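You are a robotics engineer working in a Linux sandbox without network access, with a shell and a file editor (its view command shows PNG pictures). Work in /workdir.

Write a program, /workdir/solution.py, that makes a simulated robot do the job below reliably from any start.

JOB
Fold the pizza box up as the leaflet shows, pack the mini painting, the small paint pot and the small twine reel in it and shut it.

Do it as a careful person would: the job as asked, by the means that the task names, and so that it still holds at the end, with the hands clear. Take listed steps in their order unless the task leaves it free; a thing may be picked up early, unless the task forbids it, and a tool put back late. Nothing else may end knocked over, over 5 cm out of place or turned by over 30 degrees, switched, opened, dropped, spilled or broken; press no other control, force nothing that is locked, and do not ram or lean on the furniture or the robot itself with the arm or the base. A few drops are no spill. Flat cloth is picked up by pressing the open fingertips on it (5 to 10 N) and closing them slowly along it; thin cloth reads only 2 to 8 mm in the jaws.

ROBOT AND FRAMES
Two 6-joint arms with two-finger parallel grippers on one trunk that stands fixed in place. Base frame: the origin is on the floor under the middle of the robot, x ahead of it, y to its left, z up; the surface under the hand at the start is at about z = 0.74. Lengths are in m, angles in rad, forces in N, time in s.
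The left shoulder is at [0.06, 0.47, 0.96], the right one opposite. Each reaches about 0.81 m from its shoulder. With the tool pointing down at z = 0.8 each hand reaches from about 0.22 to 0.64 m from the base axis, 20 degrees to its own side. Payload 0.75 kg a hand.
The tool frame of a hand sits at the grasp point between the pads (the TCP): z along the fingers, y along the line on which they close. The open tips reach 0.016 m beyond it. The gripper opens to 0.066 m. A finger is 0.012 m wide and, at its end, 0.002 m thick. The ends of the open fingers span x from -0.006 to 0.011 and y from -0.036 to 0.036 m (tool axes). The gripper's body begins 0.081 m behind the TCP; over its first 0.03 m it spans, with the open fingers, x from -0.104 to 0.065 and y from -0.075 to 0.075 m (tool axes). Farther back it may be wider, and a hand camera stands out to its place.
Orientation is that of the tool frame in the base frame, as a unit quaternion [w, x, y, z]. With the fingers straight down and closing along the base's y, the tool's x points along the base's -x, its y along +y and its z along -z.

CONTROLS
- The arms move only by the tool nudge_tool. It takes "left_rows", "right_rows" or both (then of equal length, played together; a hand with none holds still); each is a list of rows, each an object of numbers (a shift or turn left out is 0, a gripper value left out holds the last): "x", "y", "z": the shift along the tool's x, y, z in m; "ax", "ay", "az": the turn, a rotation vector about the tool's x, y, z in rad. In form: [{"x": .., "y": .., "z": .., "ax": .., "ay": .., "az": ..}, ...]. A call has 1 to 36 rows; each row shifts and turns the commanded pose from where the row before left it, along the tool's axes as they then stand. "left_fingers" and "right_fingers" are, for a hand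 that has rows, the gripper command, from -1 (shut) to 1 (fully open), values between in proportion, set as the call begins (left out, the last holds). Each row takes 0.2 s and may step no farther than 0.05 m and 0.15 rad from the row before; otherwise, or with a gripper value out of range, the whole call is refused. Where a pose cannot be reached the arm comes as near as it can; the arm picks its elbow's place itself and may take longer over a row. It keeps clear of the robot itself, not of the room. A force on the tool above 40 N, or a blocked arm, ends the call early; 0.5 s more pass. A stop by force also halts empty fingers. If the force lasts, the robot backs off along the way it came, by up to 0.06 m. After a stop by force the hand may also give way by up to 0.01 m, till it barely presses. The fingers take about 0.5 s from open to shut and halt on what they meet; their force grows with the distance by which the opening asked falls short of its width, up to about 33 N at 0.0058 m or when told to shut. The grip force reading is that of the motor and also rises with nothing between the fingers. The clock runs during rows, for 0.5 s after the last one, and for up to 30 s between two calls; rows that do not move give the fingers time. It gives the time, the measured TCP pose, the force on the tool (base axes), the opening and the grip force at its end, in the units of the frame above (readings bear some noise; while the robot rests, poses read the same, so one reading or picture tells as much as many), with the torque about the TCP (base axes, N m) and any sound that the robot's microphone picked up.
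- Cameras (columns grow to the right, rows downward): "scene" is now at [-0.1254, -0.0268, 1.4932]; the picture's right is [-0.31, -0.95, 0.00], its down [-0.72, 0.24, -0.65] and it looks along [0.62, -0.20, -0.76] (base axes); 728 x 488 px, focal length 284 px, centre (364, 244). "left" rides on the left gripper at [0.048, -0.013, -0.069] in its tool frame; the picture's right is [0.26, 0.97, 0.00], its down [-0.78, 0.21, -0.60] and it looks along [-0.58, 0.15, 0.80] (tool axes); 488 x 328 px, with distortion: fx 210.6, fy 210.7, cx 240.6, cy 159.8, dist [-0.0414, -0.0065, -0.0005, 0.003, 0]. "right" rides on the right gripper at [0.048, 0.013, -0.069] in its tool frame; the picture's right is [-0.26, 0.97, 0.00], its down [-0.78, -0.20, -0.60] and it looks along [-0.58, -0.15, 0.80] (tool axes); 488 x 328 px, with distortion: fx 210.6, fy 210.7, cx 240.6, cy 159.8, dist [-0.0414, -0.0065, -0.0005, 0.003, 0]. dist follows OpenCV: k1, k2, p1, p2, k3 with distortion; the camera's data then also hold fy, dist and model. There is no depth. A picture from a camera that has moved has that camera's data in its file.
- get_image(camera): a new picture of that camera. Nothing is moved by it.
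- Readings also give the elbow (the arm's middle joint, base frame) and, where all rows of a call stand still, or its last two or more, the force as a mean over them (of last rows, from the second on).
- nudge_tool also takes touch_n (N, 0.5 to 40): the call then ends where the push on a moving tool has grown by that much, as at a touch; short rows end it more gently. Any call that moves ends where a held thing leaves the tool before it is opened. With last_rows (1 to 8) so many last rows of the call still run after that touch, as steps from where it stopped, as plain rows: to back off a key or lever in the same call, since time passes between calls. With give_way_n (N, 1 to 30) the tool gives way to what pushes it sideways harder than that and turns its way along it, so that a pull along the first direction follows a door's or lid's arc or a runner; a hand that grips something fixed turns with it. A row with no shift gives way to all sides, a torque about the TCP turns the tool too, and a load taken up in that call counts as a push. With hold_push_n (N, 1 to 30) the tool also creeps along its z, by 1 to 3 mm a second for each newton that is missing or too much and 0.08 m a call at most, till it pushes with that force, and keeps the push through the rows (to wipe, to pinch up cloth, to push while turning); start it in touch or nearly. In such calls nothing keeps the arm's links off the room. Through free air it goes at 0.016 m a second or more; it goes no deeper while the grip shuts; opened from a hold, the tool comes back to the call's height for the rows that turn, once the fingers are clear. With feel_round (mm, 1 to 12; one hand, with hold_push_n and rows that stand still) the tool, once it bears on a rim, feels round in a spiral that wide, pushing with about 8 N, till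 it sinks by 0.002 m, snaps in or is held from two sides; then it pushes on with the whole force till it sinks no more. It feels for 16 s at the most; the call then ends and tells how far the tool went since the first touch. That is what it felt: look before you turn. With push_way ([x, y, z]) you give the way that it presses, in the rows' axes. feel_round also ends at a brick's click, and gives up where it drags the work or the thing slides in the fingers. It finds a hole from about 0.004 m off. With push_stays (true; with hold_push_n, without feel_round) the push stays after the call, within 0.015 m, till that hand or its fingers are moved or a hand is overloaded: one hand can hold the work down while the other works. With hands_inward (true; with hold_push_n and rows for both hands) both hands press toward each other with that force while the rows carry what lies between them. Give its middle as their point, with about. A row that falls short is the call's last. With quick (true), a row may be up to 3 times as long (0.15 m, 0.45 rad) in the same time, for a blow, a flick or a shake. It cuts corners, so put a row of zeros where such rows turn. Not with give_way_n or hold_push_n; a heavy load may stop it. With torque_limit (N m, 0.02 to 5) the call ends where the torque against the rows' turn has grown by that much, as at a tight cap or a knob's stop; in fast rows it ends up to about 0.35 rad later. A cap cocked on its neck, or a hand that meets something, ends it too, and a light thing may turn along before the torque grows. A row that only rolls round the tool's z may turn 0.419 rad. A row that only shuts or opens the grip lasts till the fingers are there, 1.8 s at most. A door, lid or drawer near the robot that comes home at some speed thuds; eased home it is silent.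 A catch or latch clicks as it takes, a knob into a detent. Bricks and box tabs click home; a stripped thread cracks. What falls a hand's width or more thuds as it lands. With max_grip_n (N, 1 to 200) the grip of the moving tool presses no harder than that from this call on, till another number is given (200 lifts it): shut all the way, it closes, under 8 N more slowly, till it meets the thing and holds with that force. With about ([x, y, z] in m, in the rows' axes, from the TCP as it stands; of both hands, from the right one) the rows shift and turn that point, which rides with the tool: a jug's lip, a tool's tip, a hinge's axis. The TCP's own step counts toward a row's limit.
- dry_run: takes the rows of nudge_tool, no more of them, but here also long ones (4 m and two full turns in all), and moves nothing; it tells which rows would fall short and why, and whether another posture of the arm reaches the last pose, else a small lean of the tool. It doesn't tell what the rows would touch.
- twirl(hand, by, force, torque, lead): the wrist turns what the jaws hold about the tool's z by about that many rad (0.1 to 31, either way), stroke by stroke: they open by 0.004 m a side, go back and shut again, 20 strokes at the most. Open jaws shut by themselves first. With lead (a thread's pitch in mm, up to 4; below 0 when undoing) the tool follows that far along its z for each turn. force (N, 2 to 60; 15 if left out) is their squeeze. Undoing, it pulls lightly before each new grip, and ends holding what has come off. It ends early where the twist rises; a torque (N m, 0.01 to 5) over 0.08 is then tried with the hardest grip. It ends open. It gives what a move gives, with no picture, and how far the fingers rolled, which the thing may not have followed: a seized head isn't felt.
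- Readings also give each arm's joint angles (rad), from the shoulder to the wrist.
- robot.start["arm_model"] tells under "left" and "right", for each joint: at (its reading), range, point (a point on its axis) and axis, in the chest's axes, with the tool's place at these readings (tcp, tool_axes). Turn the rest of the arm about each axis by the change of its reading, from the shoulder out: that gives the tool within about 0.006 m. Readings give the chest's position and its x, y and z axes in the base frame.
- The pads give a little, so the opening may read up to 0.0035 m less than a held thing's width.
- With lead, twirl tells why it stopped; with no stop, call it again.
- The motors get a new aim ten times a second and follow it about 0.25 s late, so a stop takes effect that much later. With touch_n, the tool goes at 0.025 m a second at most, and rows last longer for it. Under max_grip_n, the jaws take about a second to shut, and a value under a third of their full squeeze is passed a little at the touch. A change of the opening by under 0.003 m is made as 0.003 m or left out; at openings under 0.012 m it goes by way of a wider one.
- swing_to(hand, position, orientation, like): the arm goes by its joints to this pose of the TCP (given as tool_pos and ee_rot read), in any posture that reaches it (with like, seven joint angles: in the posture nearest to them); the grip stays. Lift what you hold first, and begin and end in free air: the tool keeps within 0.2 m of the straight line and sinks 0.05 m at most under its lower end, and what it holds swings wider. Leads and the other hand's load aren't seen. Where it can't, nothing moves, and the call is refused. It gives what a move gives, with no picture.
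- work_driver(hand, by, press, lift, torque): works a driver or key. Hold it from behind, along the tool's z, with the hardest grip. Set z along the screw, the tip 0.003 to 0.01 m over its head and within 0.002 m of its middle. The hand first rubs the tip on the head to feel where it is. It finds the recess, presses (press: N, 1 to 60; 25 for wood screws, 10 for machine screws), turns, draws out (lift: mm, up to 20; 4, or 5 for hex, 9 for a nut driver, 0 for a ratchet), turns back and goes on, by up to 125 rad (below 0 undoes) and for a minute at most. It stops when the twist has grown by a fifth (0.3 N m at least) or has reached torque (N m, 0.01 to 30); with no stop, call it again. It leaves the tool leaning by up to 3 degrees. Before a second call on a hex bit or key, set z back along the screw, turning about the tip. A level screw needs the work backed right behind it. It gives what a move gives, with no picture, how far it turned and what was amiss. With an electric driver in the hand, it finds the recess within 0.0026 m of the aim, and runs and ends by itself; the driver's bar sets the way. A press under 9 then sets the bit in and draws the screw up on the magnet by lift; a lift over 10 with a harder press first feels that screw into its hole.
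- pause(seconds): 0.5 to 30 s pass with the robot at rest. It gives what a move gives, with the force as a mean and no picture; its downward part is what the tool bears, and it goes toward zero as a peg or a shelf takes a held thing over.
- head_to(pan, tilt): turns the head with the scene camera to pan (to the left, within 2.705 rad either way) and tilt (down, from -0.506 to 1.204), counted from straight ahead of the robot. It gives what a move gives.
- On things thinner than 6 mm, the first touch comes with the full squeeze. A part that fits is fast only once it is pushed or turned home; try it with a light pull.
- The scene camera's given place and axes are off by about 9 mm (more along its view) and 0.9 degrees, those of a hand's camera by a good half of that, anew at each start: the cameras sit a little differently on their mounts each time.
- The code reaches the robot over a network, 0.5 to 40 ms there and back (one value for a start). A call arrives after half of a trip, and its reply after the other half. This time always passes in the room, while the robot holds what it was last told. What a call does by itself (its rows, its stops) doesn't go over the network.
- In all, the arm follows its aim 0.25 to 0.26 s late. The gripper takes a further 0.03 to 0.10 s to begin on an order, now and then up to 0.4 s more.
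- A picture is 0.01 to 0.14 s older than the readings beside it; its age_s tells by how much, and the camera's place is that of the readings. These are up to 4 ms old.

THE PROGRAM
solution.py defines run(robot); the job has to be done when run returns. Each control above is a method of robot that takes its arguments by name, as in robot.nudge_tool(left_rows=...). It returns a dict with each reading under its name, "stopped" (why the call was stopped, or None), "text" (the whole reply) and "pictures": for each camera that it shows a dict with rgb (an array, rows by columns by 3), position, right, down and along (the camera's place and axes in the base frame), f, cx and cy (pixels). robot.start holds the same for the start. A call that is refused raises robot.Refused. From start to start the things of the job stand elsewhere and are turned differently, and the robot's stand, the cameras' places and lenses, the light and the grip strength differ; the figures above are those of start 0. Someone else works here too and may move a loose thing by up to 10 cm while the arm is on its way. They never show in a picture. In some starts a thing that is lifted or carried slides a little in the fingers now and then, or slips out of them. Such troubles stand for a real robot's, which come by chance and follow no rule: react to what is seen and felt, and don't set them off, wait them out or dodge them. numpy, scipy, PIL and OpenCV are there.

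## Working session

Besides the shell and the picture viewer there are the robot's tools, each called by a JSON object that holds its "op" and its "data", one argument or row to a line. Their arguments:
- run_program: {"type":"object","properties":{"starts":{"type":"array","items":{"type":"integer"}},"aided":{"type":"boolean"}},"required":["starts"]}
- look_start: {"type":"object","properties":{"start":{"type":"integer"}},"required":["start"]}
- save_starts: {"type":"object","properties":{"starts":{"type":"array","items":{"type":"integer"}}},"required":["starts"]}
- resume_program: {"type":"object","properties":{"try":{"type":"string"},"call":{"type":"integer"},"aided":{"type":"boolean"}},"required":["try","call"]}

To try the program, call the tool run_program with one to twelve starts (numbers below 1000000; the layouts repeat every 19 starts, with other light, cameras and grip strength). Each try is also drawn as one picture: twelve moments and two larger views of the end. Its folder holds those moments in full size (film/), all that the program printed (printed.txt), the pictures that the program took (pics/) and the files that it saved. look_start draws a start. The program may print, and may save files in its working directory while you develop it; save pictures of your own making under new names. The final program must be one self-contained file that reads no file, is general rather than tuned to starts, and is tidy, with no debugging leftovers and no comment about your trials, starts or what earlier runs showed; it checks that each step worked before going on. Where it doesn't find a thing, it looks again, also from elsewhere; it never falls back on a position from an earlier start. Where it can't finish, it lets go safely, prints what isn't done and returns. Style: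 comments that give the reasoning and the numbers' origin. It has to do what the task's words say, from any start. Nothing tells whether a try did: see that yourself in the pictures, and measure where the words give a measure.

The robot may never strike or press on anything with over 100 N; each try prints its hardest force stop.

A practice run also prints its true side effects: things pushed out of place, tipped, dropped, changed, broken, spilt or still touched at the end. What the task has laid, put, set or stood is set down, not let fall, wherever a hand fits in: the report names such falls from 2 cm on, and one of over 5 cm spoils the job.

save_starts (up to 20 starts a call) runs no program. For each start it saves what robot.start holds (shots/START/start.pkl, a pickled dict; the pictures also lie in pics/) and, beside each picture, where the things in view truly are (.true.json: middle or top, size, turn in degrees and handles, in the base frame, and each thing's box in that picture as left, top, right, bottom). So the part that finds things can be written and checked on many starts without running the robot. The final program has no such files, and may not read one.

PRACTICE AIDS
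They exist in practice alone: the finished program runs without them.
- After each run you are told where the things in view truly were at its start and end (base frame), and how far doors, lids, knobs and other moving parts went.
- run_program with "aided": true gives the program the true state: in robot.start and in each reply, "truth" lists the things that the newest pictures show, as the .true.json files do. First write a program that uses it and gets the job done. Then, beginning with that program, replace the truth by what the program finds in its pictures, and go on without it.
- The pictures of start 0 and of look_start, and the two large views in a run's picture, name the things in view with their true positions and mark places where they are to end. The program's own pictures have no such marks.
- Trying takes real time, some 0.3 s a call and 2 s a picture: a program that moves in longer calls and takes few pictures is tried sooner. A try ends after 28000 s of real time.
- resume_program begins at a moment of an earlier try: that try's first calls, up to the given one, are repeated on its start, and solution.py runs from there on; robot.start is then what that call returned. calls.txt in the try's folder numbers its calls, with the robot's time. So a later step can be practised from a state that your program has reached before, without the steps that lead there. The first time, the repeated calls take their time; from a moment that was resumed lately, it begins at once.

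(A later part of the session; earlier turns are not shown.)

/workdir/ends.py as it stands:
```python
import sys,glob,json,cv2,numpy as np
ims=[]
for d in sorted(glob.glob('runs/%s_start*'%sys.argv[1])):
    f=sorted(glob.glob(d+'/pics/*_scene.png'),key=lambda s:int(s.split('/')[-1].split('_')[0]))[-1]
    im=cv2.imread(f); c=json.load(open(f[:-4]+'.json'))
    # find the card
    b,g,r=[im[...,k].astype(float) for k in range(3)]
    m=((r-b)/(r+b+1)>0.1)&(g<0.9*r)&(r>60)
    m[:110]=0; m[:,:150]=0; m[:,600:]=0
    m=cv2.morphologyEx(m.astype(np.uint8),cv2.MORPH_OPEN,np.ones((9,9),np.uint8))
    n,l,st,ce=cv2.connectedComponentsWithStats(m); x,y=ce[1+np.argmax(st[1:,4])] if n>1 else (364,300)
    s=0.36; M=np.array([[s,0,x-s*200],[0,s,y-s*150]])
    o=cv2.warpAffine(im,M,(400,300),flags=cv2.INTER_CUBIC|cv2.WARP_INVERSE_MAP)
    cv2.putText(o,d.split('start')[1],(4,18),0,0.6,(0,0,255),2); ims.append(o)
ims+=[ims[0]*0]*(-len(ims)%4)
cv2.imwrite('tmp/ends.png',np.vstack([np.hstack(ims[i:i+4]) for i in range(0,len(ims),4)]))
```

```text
truly, at the start (base frame, m): pizza box middle [0.385, -0.135, 0.741], turned 176.0 degrees; mini painting middle [0.361, 0.185, 0.752], turned 99.0 degrees; pizza box inside top [0.385, -0.137, 0.743], turned 176.0 degrees; small paint pot middle [0.45, 0.2, 0.754], turned 99.0 degrees; small twine reel middle [0.527, 0.213, 0.754], turned 99.0 degrees; kit tray middle [0.44, 0.198, 0.745], turned 99.0 degrees; pizza box right side middle [0.27, -0.127, 0.741], turned to 0.0 degrees (shut 90.0, open 0.0); pizza box front wall middle [0.393, -0.014, 0.741], turned to -0.0 degrees (shut 90.0, open 0.0); pizza box right front ear middle [0.278, -0.005, 0.741], turned to -0.0 degrees (shut 90.0, open 0.0); pizza box wall top middle [0.395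, 0.013, 0.741], turned to -0.0 degrees (shut 90.0, open 0.0); pizza box back wall middle [0.377, -0.255, 0.741], turned to -0.0 degrees (shut 90.0, open 0.0); pizza box right back ear middle [0.262, -0.247, 0.741], turned to 0.0 degrees (shut 90.0, open 0.0); pizza box inner wall middle [0.397, 0.04, 0.741], turned to 0.0 degrees (shut 90.0, open 0.0); pizza box left side middle [0.501, -0.143, 0.741], turned to 0.0 degrees (shut 90.0, open 0.0); pizza box left front ear middle [0.509, -0.02, 0.741], turned to -0.0 degrees (shut 90.0, open 0.0); yellow t-shirt middle [0.515, 0.455, 0.762], its own corners (two of the hem, then the upper outer ends) [[0.566, 0.478, 0.743], [0.511, 0.449, 0.742], [0.483, 0.517, 0.741], [0.559, 0.34, 0.741]], the middle of its top edge [0.47, 0.42, 0.742], 22% lying open
truly, at the end (base frame, m): pizza box middle [0.34, -0.143, 0.741], turned 173.0 degrees; mini painting middle [0.304, -0.173, 0.751], turned 173.0 degrees; pizza box inside top [0.339, -0.145, 0.743], turned 173.0 degrees; small paint pot middle [0.374, -0.173, 0.753], turned 43.0 degrees; small twine reel middle [0.35, -0.099, 0.753], turned 19.0 degrees; yellow t-shirt middle [0.515, 0.455, 0.762], its own corners (two of the hem, then the upper outer ends) [[0.566, 0.478, 0.743], [0.511, 0.449, 0.742], [0.483, 0.517, 0.741], [0.559, 0.34, 0.741]], the middle of its top edge [0.47, 0.42, 0.742], 22% lying open; pizza box back wall middle [0.328, -0.24, 0.766], turned to 87.5 degrees (shut 90.0, open 0.0); pizza box right back ear middle [0.264, -0.228, 0.766], turned to 89.7 degrees (shut 90.0, open 0.0); pizza box left back ear middle [0.392, -0.244, 0.766], turned to 89.7 degrees (shut 90.0, open 0.0); kit tray middle [0.44, 0.199, 0.745], turned 99.0 degrees
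truly, parts that move: pizza box right side turns from 90 (shut) to 0 (open) degrees: 0 at the start, 0 to 145.8 on the way, 89.6 at the end; pizza box front wall turns from 90 (shut) to 0 (open) degrees: -0 at the start, -0.1 to 90.9 on the way, 89.4 at the end; pizza box right front ear turns from 90 (shut) to 0 (open) degrees: -0 at the start, -26.8 to 166 on the way, 89.6 at the end; pizza box wall top turns from 90 (shut) to 0 (open) degrees: -0 at the start, -0.2 to 97.1 on the way, 83.3 at the end; pizza box back wall turns from 90 (shut) to 0 (open) degrees: -0 at the start, -0.4 to 90.6 on the way, 87.5 at the end; pizza box right back ear turns from 90 (shut) to 0 (open) degrees: 0 at the start, -26.8 to 172 on the way, 89.7 at the end; pizza box inner wall turns from 90 (shut) to 0 (open) degrees: 0 at the start, 0 to 109.5 on the way, 95.8 at the end; pizza box left side turns from 90 (shut) to 0 (open) degrees: 0 at the start, 0 to 147.8 on the way, 89.6 at the end
Done after 98 s: finding the blank
Done after 197 s: the far side wall
Done after 378 s: the near side wall
Done after 437 s: the near back ear
Done after 474 s: the far back ear
Done after 536 s: the far front ear
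Done after 596 s: the near front ear
Done after 625 s: the front wall
Done after 694 s: the inner wall
Done after 811 s: the far wing
Done after 930 s: the near wing
Done after 977 s: the flap
Done after 1074 s: the back wall
Done after 1214 s: the packing
Done after 1302 s: shutting the lid
The box is folded, packed and shut.

start 733001: the program ran to its end; ended at 1494 s after 1074 calls; force stops 7, the hardest at 40 N; side effects: none; picture: runs/134_start733001/film.png
truly, at the start (base frame, m): pizza box middle [0.372, -0.217, 0.741], turned -175.0 degrees; mini painting middle [0.451, 0.087, 0.752], turned -99.0 degrees; pizza box inside top [0.372, -0.219, 0.743], turned -175.0 degrees; small paint pot middle [0.362, 0.102, 0.754], turned -99.0 degrees; small twine reel middle [0.285, 0.115, 0.754], turned -99.0 degrees; kit tray middle [0.372, 0.1, 0.745], turned -99.0 degrees; pizza box back wall middle [0.384, -0.338, 0.741], turned to -0.0 degrees (shut 90.0, open 0.0); pizza box inner wall middle [0.356, -0.043, 0.741], turned to 0.0 degrees (shut 90.0, open 0.0); pizza box left side middle [0.487, -0.207, 0.741], turned to 0.0 degrees (shut 90.0, open 0.0); pizza box left back ear middle [0.498, -0.326, 0.741], turned to 0.0 degrees (shut 90.0, open 0.0); pizza box wall top middle [0.359, -0.07, 0.741], turned to -0.0 degrees (shut 90.0, open 0.0); box leaflet middle [0.646, -0.192, 0.873], turned -96.0 degrees; pizza box front wall middle [0.361, -0.097, 0.741], turned to -0.0 degrees (shut 90.0, open 0.0); pizza box right side middle [0.257, -0.228, 0.741], turned to 0.0 degrees (shut 90.0, open 0.0); pizza box right back ear middle [0.269, -0.348, 0.741], turned to 0.0 degrees (shut 90.0, open 0.0); pizza box lid middle [0.394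, -0.453, 0.741], turned to 0.0 degrees (shut 90.0, open 0.0)
truly, at the end (base frame, m): pizza box middle [0.31, -0.182, 0.741], turned 178.0 degrees; mini painting middle [0.276, -0.209, 0.751], turned 178.0 degrees; pizza box inside top [0.31, -0.184, 0.743], turned 178.0 degrees; small paint pot middle [0.342, -0.206, 0.753], turned 4.0 degrees; small twine reel middle [0.318, -0.136, 0.753], turned 79.0 degrees; pizza box back wall middle [0.307, -0.28, 0.766], turned to 87.6 degrees (shut 90.0, open 0.0); pizza box right back ear middle [0.243, -0.274, 0.766], turned to 89.4 degrees (shut 90.0, open 0.0); yellow t-shirt middle [0.515, 0.355, 0.762], its own corners (two of the hem, then the upper outer ends) [[0.566, 0.378, 0.743], [0.511, 0.349, 0.742], [0.483, 0.417, 0.741], [0.559, 0.24, 0.741]], the middle of its top edge [0.47, 0.32, 0.742], 22% lying open; pizza box left back ear middle [0.372, -0.278, 0.766], turned to 89.4 degrees (shut 90.0, open 0.0); pizza box lid middle [0.31, -0.189, 0.786], turned to 94.5 degrees (shut 90.0, open 0.0)
truly, parts that move: pizza box back wall turns from 90 (shut) to 0 (open) degrees: -0 at the start, -0.4 to 90.6 on the way, 87.6 at the end; pizza box inner wall turns from 90 (shut) to 0 (open) degrees: 0 at the start, -0.1 to 109.7 on the way, 97.3 at the end; pizza box left side turns from 90 (shut) to 0 (open) degrees: 0 at the start, 0 to 155.4 on the way, 89.9 at the end; pizza box left back ear turns from 90 (shut) to 0 (open) degrees: 0 at the start, -54.9 to 172 on the way, 89.4 at the end; pizza box wall top turns from 90 (shut) to 0 (open) degrees: -0 at the start, -0.2 to 97.6 on the way, 81.7 at the end; pizza box front wall turns from 90 (shut) to 0 (open) degrees: -0 at the start, -0.8 to 90.6 on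 the way, 89.5 at the end; pizza box right side turns from 90 (shut) to 0 (open) degrees: 0 at the start, 0 to 149.7 on the way, 89.6 at the end; pizza box right back ear turns from 90 (shut) to 0 (open) degrees: 0 at the start, -37.9 to 172 on the way, 89.4 at the end
Done after 79 s: finding the blank
Done after 200 s: the far side wall
Done after 388 s: the near side wall
Done after 432 s: the near back ear
Done after 497 s: the far back ear
Done after 534 s: the far front ear
Done after 592 s: the near front ear
Done after 645 s: the front wall
Done after 715 s: the inner wall
Done after 902 s: the far wing
Done after 1088 s: the near wing
Done after 1188 s: the flap
Done after 1273 s: the back wall
Done after 1407 s: the packing
Done after 1494 s: shutting the lid
The box is folded, packed and shut.

start 998877: the program ran to its end; ended at 1359 s after 968 calls; force stops 5, the hardest at 40 N; side effects: none; picture: runs/134_start998877/film.png
truly, at the start (base frame, m): pizza box middle [0.257, -0.065, 0.741], turned -174.0 degrees; mini painting middle [0.389, 0.245, 0.752], turned 104.0 degrees; pizza box inside top [0.257, -0.066, 0.743], turned -174.0 degrees; small paint pot middle [0.477, 0.266, 0.754], turned 104.0 degrees; small twine reel middle [0.552, 0.285, 0.754], turned 104.0 degrees; pizza box front wall middle [0.244, 0.056, 0.741], turned to -0.0 degrees (shut 90.0, open 0.0); pizza box wall top middle [0.241, 0.083, 0.741], turned to -0.0 degrees (shut 90.0, open 0.0); pizza box left side middle [0.372, -0.052, 0.741], turned to 0.0 degrees (shut 90.0, open 0.0); pizza box left front ear middle [0.358, 0.07, 0.741], turned to -0.0 degrees (shut 90.0, open 0.0); pizza box inner wall middle [0.238, 0.109, 0.741], turned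 to 0.0 degrees (shut 90.0, open 0.0); kit tray middle [0.467, 0.264, 0.745], turned 104.0 degrees; pizza box right side middle [0.142, -0.077, 0.741], turned to 0.0 degrees (shut 90.0, open 0.0); pizza box back wall middle [0.27, -0.185, 0.741], turned to -0.0 degrees (shut 90.0, open 0.0); pizza box left back ear middle [0.385, -0.171, 0.741], turned to 0.0 degrees (shut 90.0, open 0.0); yellow t-shirt middle [0.465, 0.505, 0.762], its own corners (two of the hem, then the upper outer ends) [[0.516, 0.528, 0.743], [0.461, 0.499, 0.742], [0.433, 0.567, 0.741], [0.509, 0.39, 0.741]], the middle of its top edge [0.42, 0.47, 0.742], 22% lying open; pizza box right back ear middle [0.156, -0.197, 0.741], turned to 0.0 degrees (shut 90.0, open 0.0)
truly, at the end (base frame, m): pizza box middle [0.325, -0.049, 0.741], turned 170.0 degrees; mini painting middle [0.288, -0.079, 0.751], turned 170.0 degrees; pizza box inside top [0.324, -0.051, 0.743], turned 170.0 degrees; small paint pot middle [0.359, -0.082, 0.753], turned 37.0 degrees; small twine reel middle [0.338, -0.009, 0.753], turned 65.0 degrees; yellow t-shirt middle [0.465, 0.505, 0.762], its own corners (two of the hem, then the upper outer ends) [[0.516, 0.528, 0.743], [0.461, 0.499, 0.742], [0.433, 0.567, 0.741], [0.509, 0.39, 0.741]], the middle of its top edge [0.42, 0.47, 0.742], 22% lying open; kit tray middle [0.467, 0.264, 0.745], turned 104.0 degrees
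truly, parts that move: pizza box front wall turns from 90 (shut) to 0 (open) degrees: -0 at the start, -0.3 to 91.5 on the way, 89.5 at the end; pizza box wall top turns from 90 (shut) to 0 (open) degrees: -0 at the start, -0.2 to 97.4 on the way, 81.6 at the end; pizza box left side turns from 90 (shut) to 0 (open) degrees: 0 at the start, 0 to 149 on the way, 89.6 at the end; pizza box left front ear turns from 90 (shut) to 0 (open) degrees: -0 at the start, -29.3 to 167.3 on the way, 89.6 at the end; pizza box inner wall turns from 90 (shut) to 0 (open) degrees: 0 at the start, -0.1 to 109.6 on the way, 97.5 at the end; pizza box right side turns from 90 (shut) to 0 (open) degrees: 0 at the start, 0 to 144.9 on the way, 89.6 at the end; pizza box back wall turns from 90 (shut) to 0 (open) degrees: -0 at the start, -0.6 to 90.7 on the way, 87.5 at the end; pizza box left back ear turns from 90 (shut) to 0 (open) degrees: 0 at the start, -29.8 to 172 on the way, 89.7 at the end
Done after 87 s: finding the blank
Done after 239 s: the far side wall
Done after 430 s: the near side wall
Done after 474 s: the near back ear
Done after 541 s: the far back ear
Done after 601 s: the far front ear
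Done after 659 s: the near front ear
Done after 707 s: the front wall
Done after 770 s: the inner wall
Done after 906 s: the far wing
Done after 1040 s: the near wing
Done after 1085 s: the flap
Done after 1181 s: the back wall
Done after 1293 s: the packing
Done after 1359 s: shutting the lid
The box is folded, packed and shut.
```

```bash
cd /workdir && cmp core.py solution.py && echo same && python3 ends.py 134 && wc -l solution.py
```

```text
same
2198 solution.py
```

View /workdir/tmp/ends.png

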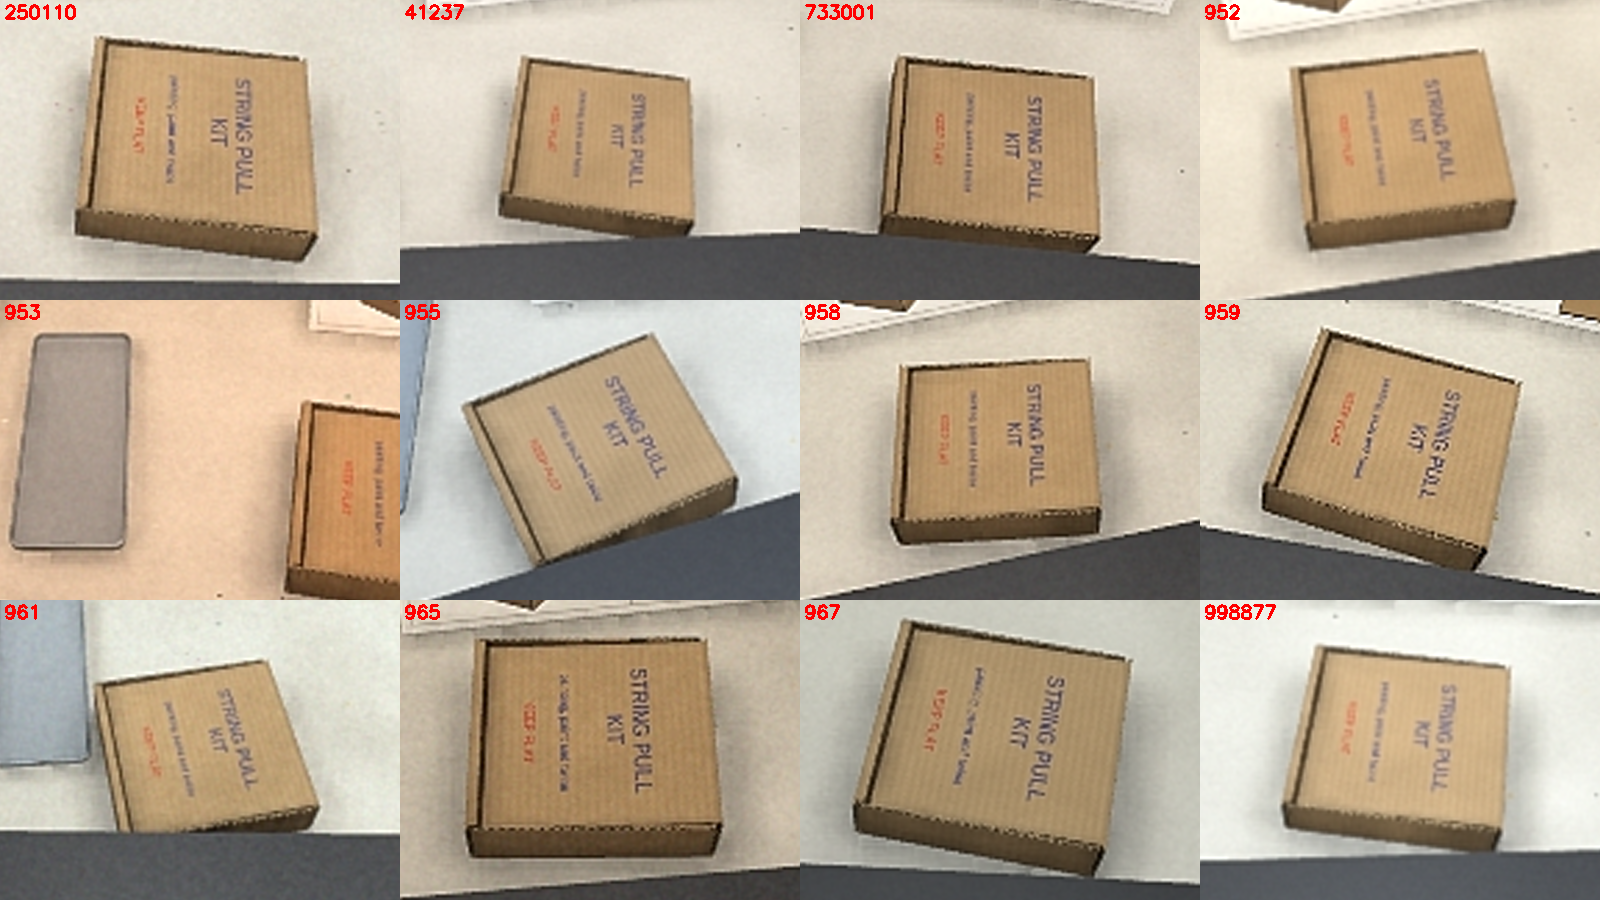

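```bash
cd /workdir && cat ends.py && ls && wc -c src/*.py && cat harness.py
```

```text
import sys,glob,json,cv2,numpy as np
ims=[]
for d in sorted(glob.glob('runs/%s_start*'%sys.argv[1])):
    f=sorted(glob.glob(d+'/pics/*_scene.png'),key=lambda s:int(s.split('/')[-1].split('_')[0]))[-1]
    im=cv2.imread(f); c=json.load(open(f[:-4]+'.json'))
    # find the card
    b,g,r=[im[...,k].astype(float) for k in range(3)]
    m=((r-b)/(r+b+1)>0.1)&(g<0.9*r)&(r>60)
    m[:110]=0; m[:,:150]=0; m[:,600:]=0
    m=cv2.morphologyEx(m.astype(np.uint8),cv2.MORPH_OPEN,np.ones((9,9),np.uint8))
    n,l,st,ce=cv2.connectedComponentsWithStats(m); x,y=ce[1+np.argmax(st[1:,4])] if n>1 else (364,300)
    s=0.36; M=np.array([[s,0,x-s*200],[0,s,y-s*150]])
    o=cv2.warpAffine(im,M,(400,300),flags=cv2.INTER_CUBIC|cv2.WARP_INVERSE_MAP)
    cv2.putText(o,d.split('start')[1],(4,18),0,0.6,(0,0,255),2); ims.append(o)
ims+=[ims[0]*0]*(-len(ims)%4)
cv2.imwrite('tmp/ends.png',np.vstack([np.hstack(ims[i:i+4]) for i in range(0,len(ims),4)]))
__pycache__
bl.py
bl2.py
core.py
dev.py
ed.py
ends.py
harness.py
lg.sh
mk.py
mont.py
old
ops.py
ov.py
pics
ra.py
rebuild.py
rig.py
rl.py
runs
shots
solution.py
src
st.py
start0
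steps.py
strip.py
t1.py
t10.py
t11.py
t12.py
t13.py
t14.py
t15.py
t16.py
t17.py
t18.py
t19.py
t2.py
t20.py
t3.py
t4.py
t5.py
t6.py
t7.py
t8.py
t9.py
t_find.py
t_h.py
t_leaf.py
t_tr.py
tg.py
tk.py
tmp
tr.py
why.py
  9333 src/a_base.py
 13577 src/b_arm.py
 21513 src/c_box.py
  4876 src/d_room.py
 20988 src/e_job.py
 28498 src/f_fold.py
 15149 src/g_pack.py
113934 total
"""dev helpers: call counting, checkpoints, truth printing"""
import signal, time, pickle, os, sys, numpy as np, cv2, traceback
import core
from core import *
np.set_printoptions(precision=1,suppress=True,linewidth=200)
def _late(*a): raise SystemExit('WATCHDOG')
signal.signal(signal.SIGALRM,_late); T0=time.time(); LIMIT=[5000]
def pet():
    if time.time()-T0>LIMIT[0]: _late()
    signal.alarm(240)
class Spy:
    def __init__(s,robot,n=0):
        pet(); s.r=robot; s.n=n; s.start=robot.start; s.Refused=robot.Refused
        s.truth={t['name']:t for t in robot.start.get('truth',[])}; s.fresh={}; s.pics=[]; s.raw={}; s.last=robot.start; s.npic=0
    def __getattr__(s,k):
        def f(**kw):
            s.n+=1; pet()
            r=getattr(s.r,k)(**kw)
            if k!='get_image': s.last=r
            else:
                s.npic+=1
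                s.fresh={t['name']:t for t in r.get('truth',[])}; s.truth.update(s.fresh); s.raw[kw['camera']]=r['pictures'][kw['camera']]
            if r['stopped']: print('   [%d] STOPPED'%s.n,r['stopped'][:150],'@',caller())
            for l in r['text'].split('\n'):
                if any(w in l.lower() for w in ('sound','click','thud','hear','short','slip')): print('   [%d]'%s.n,l[:150],'@',caller())
            return r
        return f
def caller():
    fs=[f for f in traceback.extract_stack() if f.filename.endswith('core.py') and f.name not in ('play','move','follow','push','grip')]
    return ' '.join('%s:%d'%(f.name,f.lineno) for f in fs[-3:])
def save(job,name):
    r=job.robot; job.robot=None
    pickle.dump((r.n,{k:[t.place for t in v] if k=='things' else v for k,v in job.__dict__.items() if k!='look'}),open(f'ck_{name}.pkl','wb')); job.robot=r
    print('CHECKPOINT',name,'call',r.n,'t=%.0f real %.0f cpu %.0f'%(r.last['time'],time.time()-T0,time.process_time()))
def load(robot,path,cls=None):
    n,d=pickle.load(open('/workdir/runs/'+path+'.pkl','rb'))
    j=(cls or Dev).__new__(cls or Dev); j.__dict__.update(pinned=None,carrying=False,doubts=[],things=things_to_pack()); pl=d.pop('things',None); j.__dict__.update(d); [setattr(t,'place',p) for t,p in zip(j.things,pl or [])]; j.robot=Spy(robot,n)
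    return j
TN={'left side':'far side','right side':'near side','left front ear':'far front ear','right front ear':'near front ear','left back ear':'far back ear','right back ear':'near back ear','front wall':'front','wall top':'top','inner wall':'inner','back wall':'back','lid':'lid','left lid wing':'far wing','right lid wing':'near wing','lid flap':'flap'}
SH={'far side':'fS','near side':'nS','far front ear':'fFE','near front ear':'nFE','far back ear':'fBE','near back ear':'nBE','front':'F','top':'T','inner':'I','back':'B','lid':'L','far wing':'fW','near wing':'nW','flap':'P'}
def true_angles(job):
    T=job.robot.truth
    return {v:T['pizza box '+k]['now'] for k,v in TN.items() if 'pizza box '+k in T}
def true_place(job):
    b=job.robot.truth.get('pizza box')
    return np.array([*b['centre'][:2],wrap(np.radians(b['yaw']+180))]) if b else None
def keep_pic(job,cam,tag):
    p=job.robot.raw[cam]; im=p['rgb'][...,::-1].copy()
    if cam=='scene':
        c=Camera.of(p).project(np.array([job.box.place[0],job.box.place[1]-0.05,0.79])); k=p['f']*0.4
        M=np.array([[k/244,0,c[0]-k],[0,k/244,c[1]-k*328/488]])
        im=cv2.warpAffine(im,M,(488,328),flags=cv2.INTER_CUBIC|cv2.WARP_INVERSE_MAP)
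    else: im=im[::-1,::-1].copy()
    cv2.putText(im,'%d %s'%(job.robot.n,tag),(4,16),0,0.55,(0,0,255),2)
    job.robot.pics.append(im); P=job.robot.pics[-16:]; w=4 if len(P)>6 else 3
    P=P+[im*0]*(-len(P)%w)
    cv2.imwrite('sheet.png',np.vstack([np.hstack(P[i:i+w]) for i in range(0,len(P),w)]))
def snap(job,cam='scene',tag=''):
    job.robot.get_image(camera=cam); keep_pic(job,cam,tag)
    print('[%d]'%job.robot.n,tag,' '.join('%s=%.0f'%(SH[k],v) for k,v in true_angles(job).items() if abs(v)>1),true_place(job)*[1000,1000,57.3] if true_place(job) is not None else '')
_track=core.track
JOB=[None]
def logged_track(box,above,camera,guesses,arm=None,near=None):
    j=JOB[0]; t=time.process_time(); out=_track(box,above,camera,guesses,arm,near); b,play,share=out
    if j is None: return out
    ta,tp=true_angles(j),true_place(j)
    worked={n for g in guesses for n in g}
    s=' '.join('%s=%.0f'%(SH[k],b[k])+('(%+.0f)'%(b[k]-ta[k]) if k in ta and abs(b[k]-ta[k])>2.5 else '')+('!!' if k in ta and abs(b[k]-ta[k])>8 else '') for k in SH if k in worked or abs(b[k]-box[k])>4 or abs(b[k]-ta.get(k,b[k]))>4)
    e=''
    if tp is not None:
        d=(b.place-tp)*[1000,1000,57.3]
        if getattr(j,'gauge',None) is None: j.gauge=d
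        e='err %s'%(d-j.gauge)
    print('[%d] look %s %s | at %s %s play %.0f share %.2f %.1fs'%(j.robot.n,arm.name[0] if arm else '-',s,np.round(b.place*[1000,1000,57.3]),e,np.abs(play).max()*1e3,share,time.process_time()-t))
    import copy
    pickle.dump(dict(box=(box.place,box.angles),above=j.robot.raw['scene'],err=j.scene_error,guesses=guesses,arm=arm,near=(j.robot.raw[arm.name],near.joints,near.width) if arm else None,truth=(tp,ta),gauge=getattr(j,'gauge',None),out=(b.place,b.angles,play,share)),open('look_%04d.pkl'%j.robot.n,'wb'))
    if guesses or share<0.6: keep_pic(j,arm.name if arm else 'scene',' '.join(SH[k] for k in worked))
    return out
core.track=logged_track
Base=getattr(core,'Job',Folder)
TRACE=[None]
class Dev(Base):
    def play(self,arm,*a,**k):
        try: return super().play(arm,*a,**k)
        finally:
            c=caller()
            if TRACE[0] and TRACE[0](arm,c): trace(self,arm,c.split()[-1])
    def swing(self,arm,p,R):
        if arm.lost: print('   resync',arm.name[0],np.round((arm.pose()[0]-arm.forward(arm.goal)[0])*1e3))
        return super().swing(arm,p,R)
    def look(self,*a,**k):
        JOB[0]=self; return super().look(*a,**k)
    def shift(self,arm,handle,place):
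        print('[%d] shift'%self.robot.n,arm.name[0],'press' if handle.force.any() else 'clamp',handle.at,'from',np.round(self.box.place*[1000,1000,57.3]),'to',np.round(place*[1000,1000,57.3]))
        return super().shift(arm,handle,place)
    def prepare(self,works,drift=np.zeros(3)):
        t=time.process_time(); k=super().prepare(works,drift); here=self.box.place[None]
        print('[%d] prepared %s: %d rooms'%(self.robot.n,sys._getframe(1).f_code.co_name,k),np.array([self.room_for(w,here)[0] for w in works])*1e3,'box %.1f'%(self.room_for_box(here,drift)[0]*1e3),'%.1fs'%(time.process_time()-t))
        return k
def rep(j,a,tag=''):
    L=j.robot.last; t=[j.where(a,finger(s,a.width)) for s in (1,-1)]
    print(f'[{j.robot.n}]',tag,'tips',t[0],t[1],'w %.1f'%(a.width*1e3),'F',j.box.R.T@np.array(L[a.name+'_contact_force']),'grip',L[a.name+'_grip_force'])
STEPS=[('cal',lambda j:j.survey()),
 ('fs',lambda j:j.fold_up('far side',83)),('ns',lambda j:j.fold_up('near side',83)),
 ('e1',lambda j:j.fold_ear('near','back')),('e2',lambda j:j.fold_ear('far','back')),('e3',lambda j:j.fold_ear('far','front')),('e4',lambda j:j.fold_ear('near','front')),
 ('rf',lambda j:j.raise_front()),('roll',lambda j:j.roll_front()),
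 ('fw',lambda j:j.fold_up('far wing',85)),('nw',lambda j:j.fold_up('near wing',85)),('flap',lambda j:j.fold_up('flap',44,125)),
 ('back',lambda j:j.raise_back()),('pack',lambda j:j.pack()),('lid',lambda j:j.shut_lid())]
def quiet():
    global OUT
    OUT=sys.stdout; sys.stdout=open('log.txt','w',buffering=1)
def go(robot,ck=None,last=None,steps=None):
    quiet()
    steps=steps or STEPS; names=[n for n,_ in steps]
    if robot.start['time']>1 and not ck: ck=find_ck(robot); print('from',ck)
    if ck: j=load(robot,ck); first=names.index(ck.split('ck_')[1])+1
    else: j=Dev(Spy(robot)); first=0
    JOB[0]=j
    try:
        for n,f in steps[first:names.index(last)+1 if last else None]:
            f(j); save(j,n)
    except (Stuck,Stopped,robot.Refused) as e:
        print('FAILED in',n,repr(e),traceback.format_exc()[-500:] if not isinstance(e,Stuck) else '')
    if j.box is not None: snap(j,'scene','end')
    print(''.join(open('log.txt').readlines()[-2:]),file=OUT)
    return j
def full(robot,last=None):
    """as core.run, with checkpoints"""
    quiet(); names=[n for n,_ in STEPS]
    if robot.start['time']>1: ck=find_ck(robot); print('from',ck); j=load(robot,ck); first=names.index(ck.split('ck_')[1])+1
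    else: j=Dev(Spy(robot)); first=0
    JOB[0]=j
    def wrap_(n,f):
        def g(): f(); save(j,n)
        return n,g
    st=[wrap_(n,f) for n,(_,f) in zip(names,j.steps())][first:names.index(last)+1 if last else None]
    undone=j.work(st); print('UNDONE',undone)
    if j.box is not None: snap(j,'scene','end')
    print(''.join(open('log.txt').readlines()[-2:]),file=OUT)
def angle_now(j,name,arm=None):
    for c in ([arm.name] if arm else [])+['scene']:
        j.robot.get_image(camera=c)
        k=[a for a,b in TN.items() if b==name][0]
        if 'pizza box '+k in j.robot.fresh: return j.robot.fresh['pizza box '+k]['now']
    return np.nan
def verbose_pinch(name):
    st=Pinch.step
    def step(p,tilt,width,opening,grip,down,*a,**k):
        try: st(p,tilt,width,opening,grip,down,*a,**k)
        finally:
            j=p.bench; L=j.robot.last; t=[j.where(p.arm,finger(s*p.side,p.arm.width)) for s in (1,-1)]
            an=angle_now(j,name or p.name,p.arm); b=j.robot.fresh.get('pizza box')
            print('  [%d] t%.1f op %s g%d in %s out %s w %.1f F %s sq %.0f | %.0f'%(j.robot.n,tilt,opening and round(opening),grip,t[0],t[1],p.width,np.round(j.box.R.T@np.array(L['right_contact_force'])),p.arm.squeeze,an),b['centre'][:2] if b else '')
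    Pinch.step=step

def trace(j,a,tag):
    L=j.robot.last; t=[j.where(a,finger(s,a.width)) for s in (1,-1)]; n=j.robot.n
    gp,gR=a.forward(a.goal); miss=(a.pose()[0]-gp)@j.box.R/MM
    old=true_angles(j)
    for c in CAMS:
        c=a.name if c=='hand' else c
        j.robot.get_image(camera=c); keep_pic(j,c,tag)
    tp=true_place(j); d=np.r_[(tp[:2]-j.box.place[:2])@j.box.R[:2,:2]*1e3,np.degrees(tp[2]-j.box.place[2])]+(j.gauge*0 if getattr(j,'gauge',None) is not None else 0)
    print(f'  [{n}]',tag,a.name[0],np.round(t[0]),np.round(t[1]),'miss',np.round(miss),'w%.0f'%(a.width*1e3),'F',np.round(j.box.R.T@np.array(L[a.name+'_contact_force'])),'g%.0f'%L[a.name+'_grip_force'],'|',' '.join('%s=%.1f'%(SH[k],v) for k,v in true_angles(j).items() if abs(v-old.get(k,0))>0.7),'box',np.round(d),'z%.0f'%((j.robot.truth['pizza box']['centre'][2]-0.741)*1e3))
CAMS=['scene']
def find_ck(robot):
    import glob,re
    for f in sorted(glob.glob('/workdir/runs/*/log.txt'),reverse=True):
        for m in re.finditer(r'CHECKPOINT (\w+) call (\d+) t=(\d+)',open(f).read()):
            if abs(int(m[3])-robot.start['time'])<2.5:
                p=f.split('/')[-2]+'/ck_'+m[1]
                a=pickle.load(open('/workdir/runs/'+p+'.pkl','rb'))[1]['arms']['right']
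                if np.abs(a.forward(a.joints)[0]-robot.start['right_tool_pos']).max()<0.003: return p
    raise SystemExit('no checkpoint')

def limited(n,f):
    def g(j):
        k=[0]; look=j.look
        def l(arm=None,guesses=()):
            look(arm,guesses); k[0]+=bool(guesses)
            if k[0]>=n: raise Stuck('enough')
        j.look=l
        try: f(j)
        finally: del j.look
    return g
def on(arm,*names,cam='scene'):
    CAMS[:]=[cam]
    TRACE[0]=lambda a,c: arm in(a.name,'both') and any(n in c for n in names) and not any(n in c for n in('prepare','approach','travel','leave','withdraw','hold_down'))
S=dict(STEPS)

_find=Thing.find
def logged_find(t,shot,camera,near,reach):
    ok=_find(t,shot,camera,near,reach); j=JOB[0]
    if j is None: return ok
    T=j.robot.fresh.get(t.name); e=''
    if ok and T: e='err %s'%(np.round((t.place[:2]-T['centre'][:2])*1e3))+(' turn %.0f'%np.degrees(wrap(2*(t.place[2]-np.radians(T['yaw']+90)))/2) if not t.radius else '')+(' tilt %s'%T['tilt'] if T.get('tilt') else '')
    if not ok or shot.name!='scene' or (T and np.abs(t.place[:2]-T['centre'][:2]).max()>0.006): print('[%d] find'%j.robot.n,t.name.split()[-1],shot.name,np.round(t.place*[1e3,1e3,57.3]) if ok else 'NONE %s'%(T and T['centre']),e)
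    if shot.name!='scene' or not ok:
        keep_pic(j,shot.name,t.name.split()[-1]); pickle.dump((j.robot.raw[shot.name],camera,near,reach,t.name,T),open('find_%04d.pkl'%j.robot.n,'wb'))
    return ok
Thing.find=logged_find
_plan=Job.plan_holds
def logged_plan(j,t):
    R,pose=_plan(j,t); f=lambda R:'turn %.0f lean %.0f'%(np.degrees(np.arctan2(-R[0,1],R[1,1])),np.degrees(np.arccos(-R[2,2])))
    print('[%d] plan'%j.robot.n,t.name,'take',f(R),'put',f(pose.R)); return R,pose
Job.plan_holds=logged_plan
_let=Job.let_go
def logged_let(j,t):
    print('[%d] let go'%j.robot.n,t.name,'fallen',t.fallen,'w %.1f'%(j.left.width*1e3),'at',j.where(j.left,GRIP),'F',j.robot.last['left_contact_force']); _let(j,t)
Job.let_go=logged_let

def adopt(robot,run,n,angles):
    """takes up a plain run (see rebuild.py) at its call n; angles are rough"""
    quiet(); j=load(robot,run+'/survey'); j.robot.n=n; JOB[0]=j; j.time=robot.start['time']
    for a in j.arms.values():
        a.read(robot.start); a.aim=a.joints+a.lag(a.joints,0); a.goal=a.joints+a.offsets; a.lost=True; a.heading=np.zeros(6)
    for c in('left','right','scene'): j.robot.get_image(camera=c)
    j.box=Box(true_place(j)).bent({**angles,**true_angles(j)})
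    print('adopted',true_angles(j)); j.look(None,[{}]); snap(j,'scene','adopted')
    return j
def attempt(j,f):
    try: f(j)
    except (Stuck,Stopped,j.robot.Refused) as e: print('FAILED',repr(e),traceback.format_exc()[-500:] if not isinstance(e,Stuck) else '')
    snap(j,'scene','end'); print(''.join(open('log.txt').readlines()[-2:]),file=OUT)
EARS={s+e:88 for s in('far','near') for e in(' front ear',' back ear')}
AT_RF={'far side':84,'near side':82,**EARS,'front':37}
AT_PACK={'far side':89,'near side':89,**EARS,'front':90,'top':81,'inner':98,'far wing':90,'near wing':90,'flap':52,'back':35,'lid':10}
```

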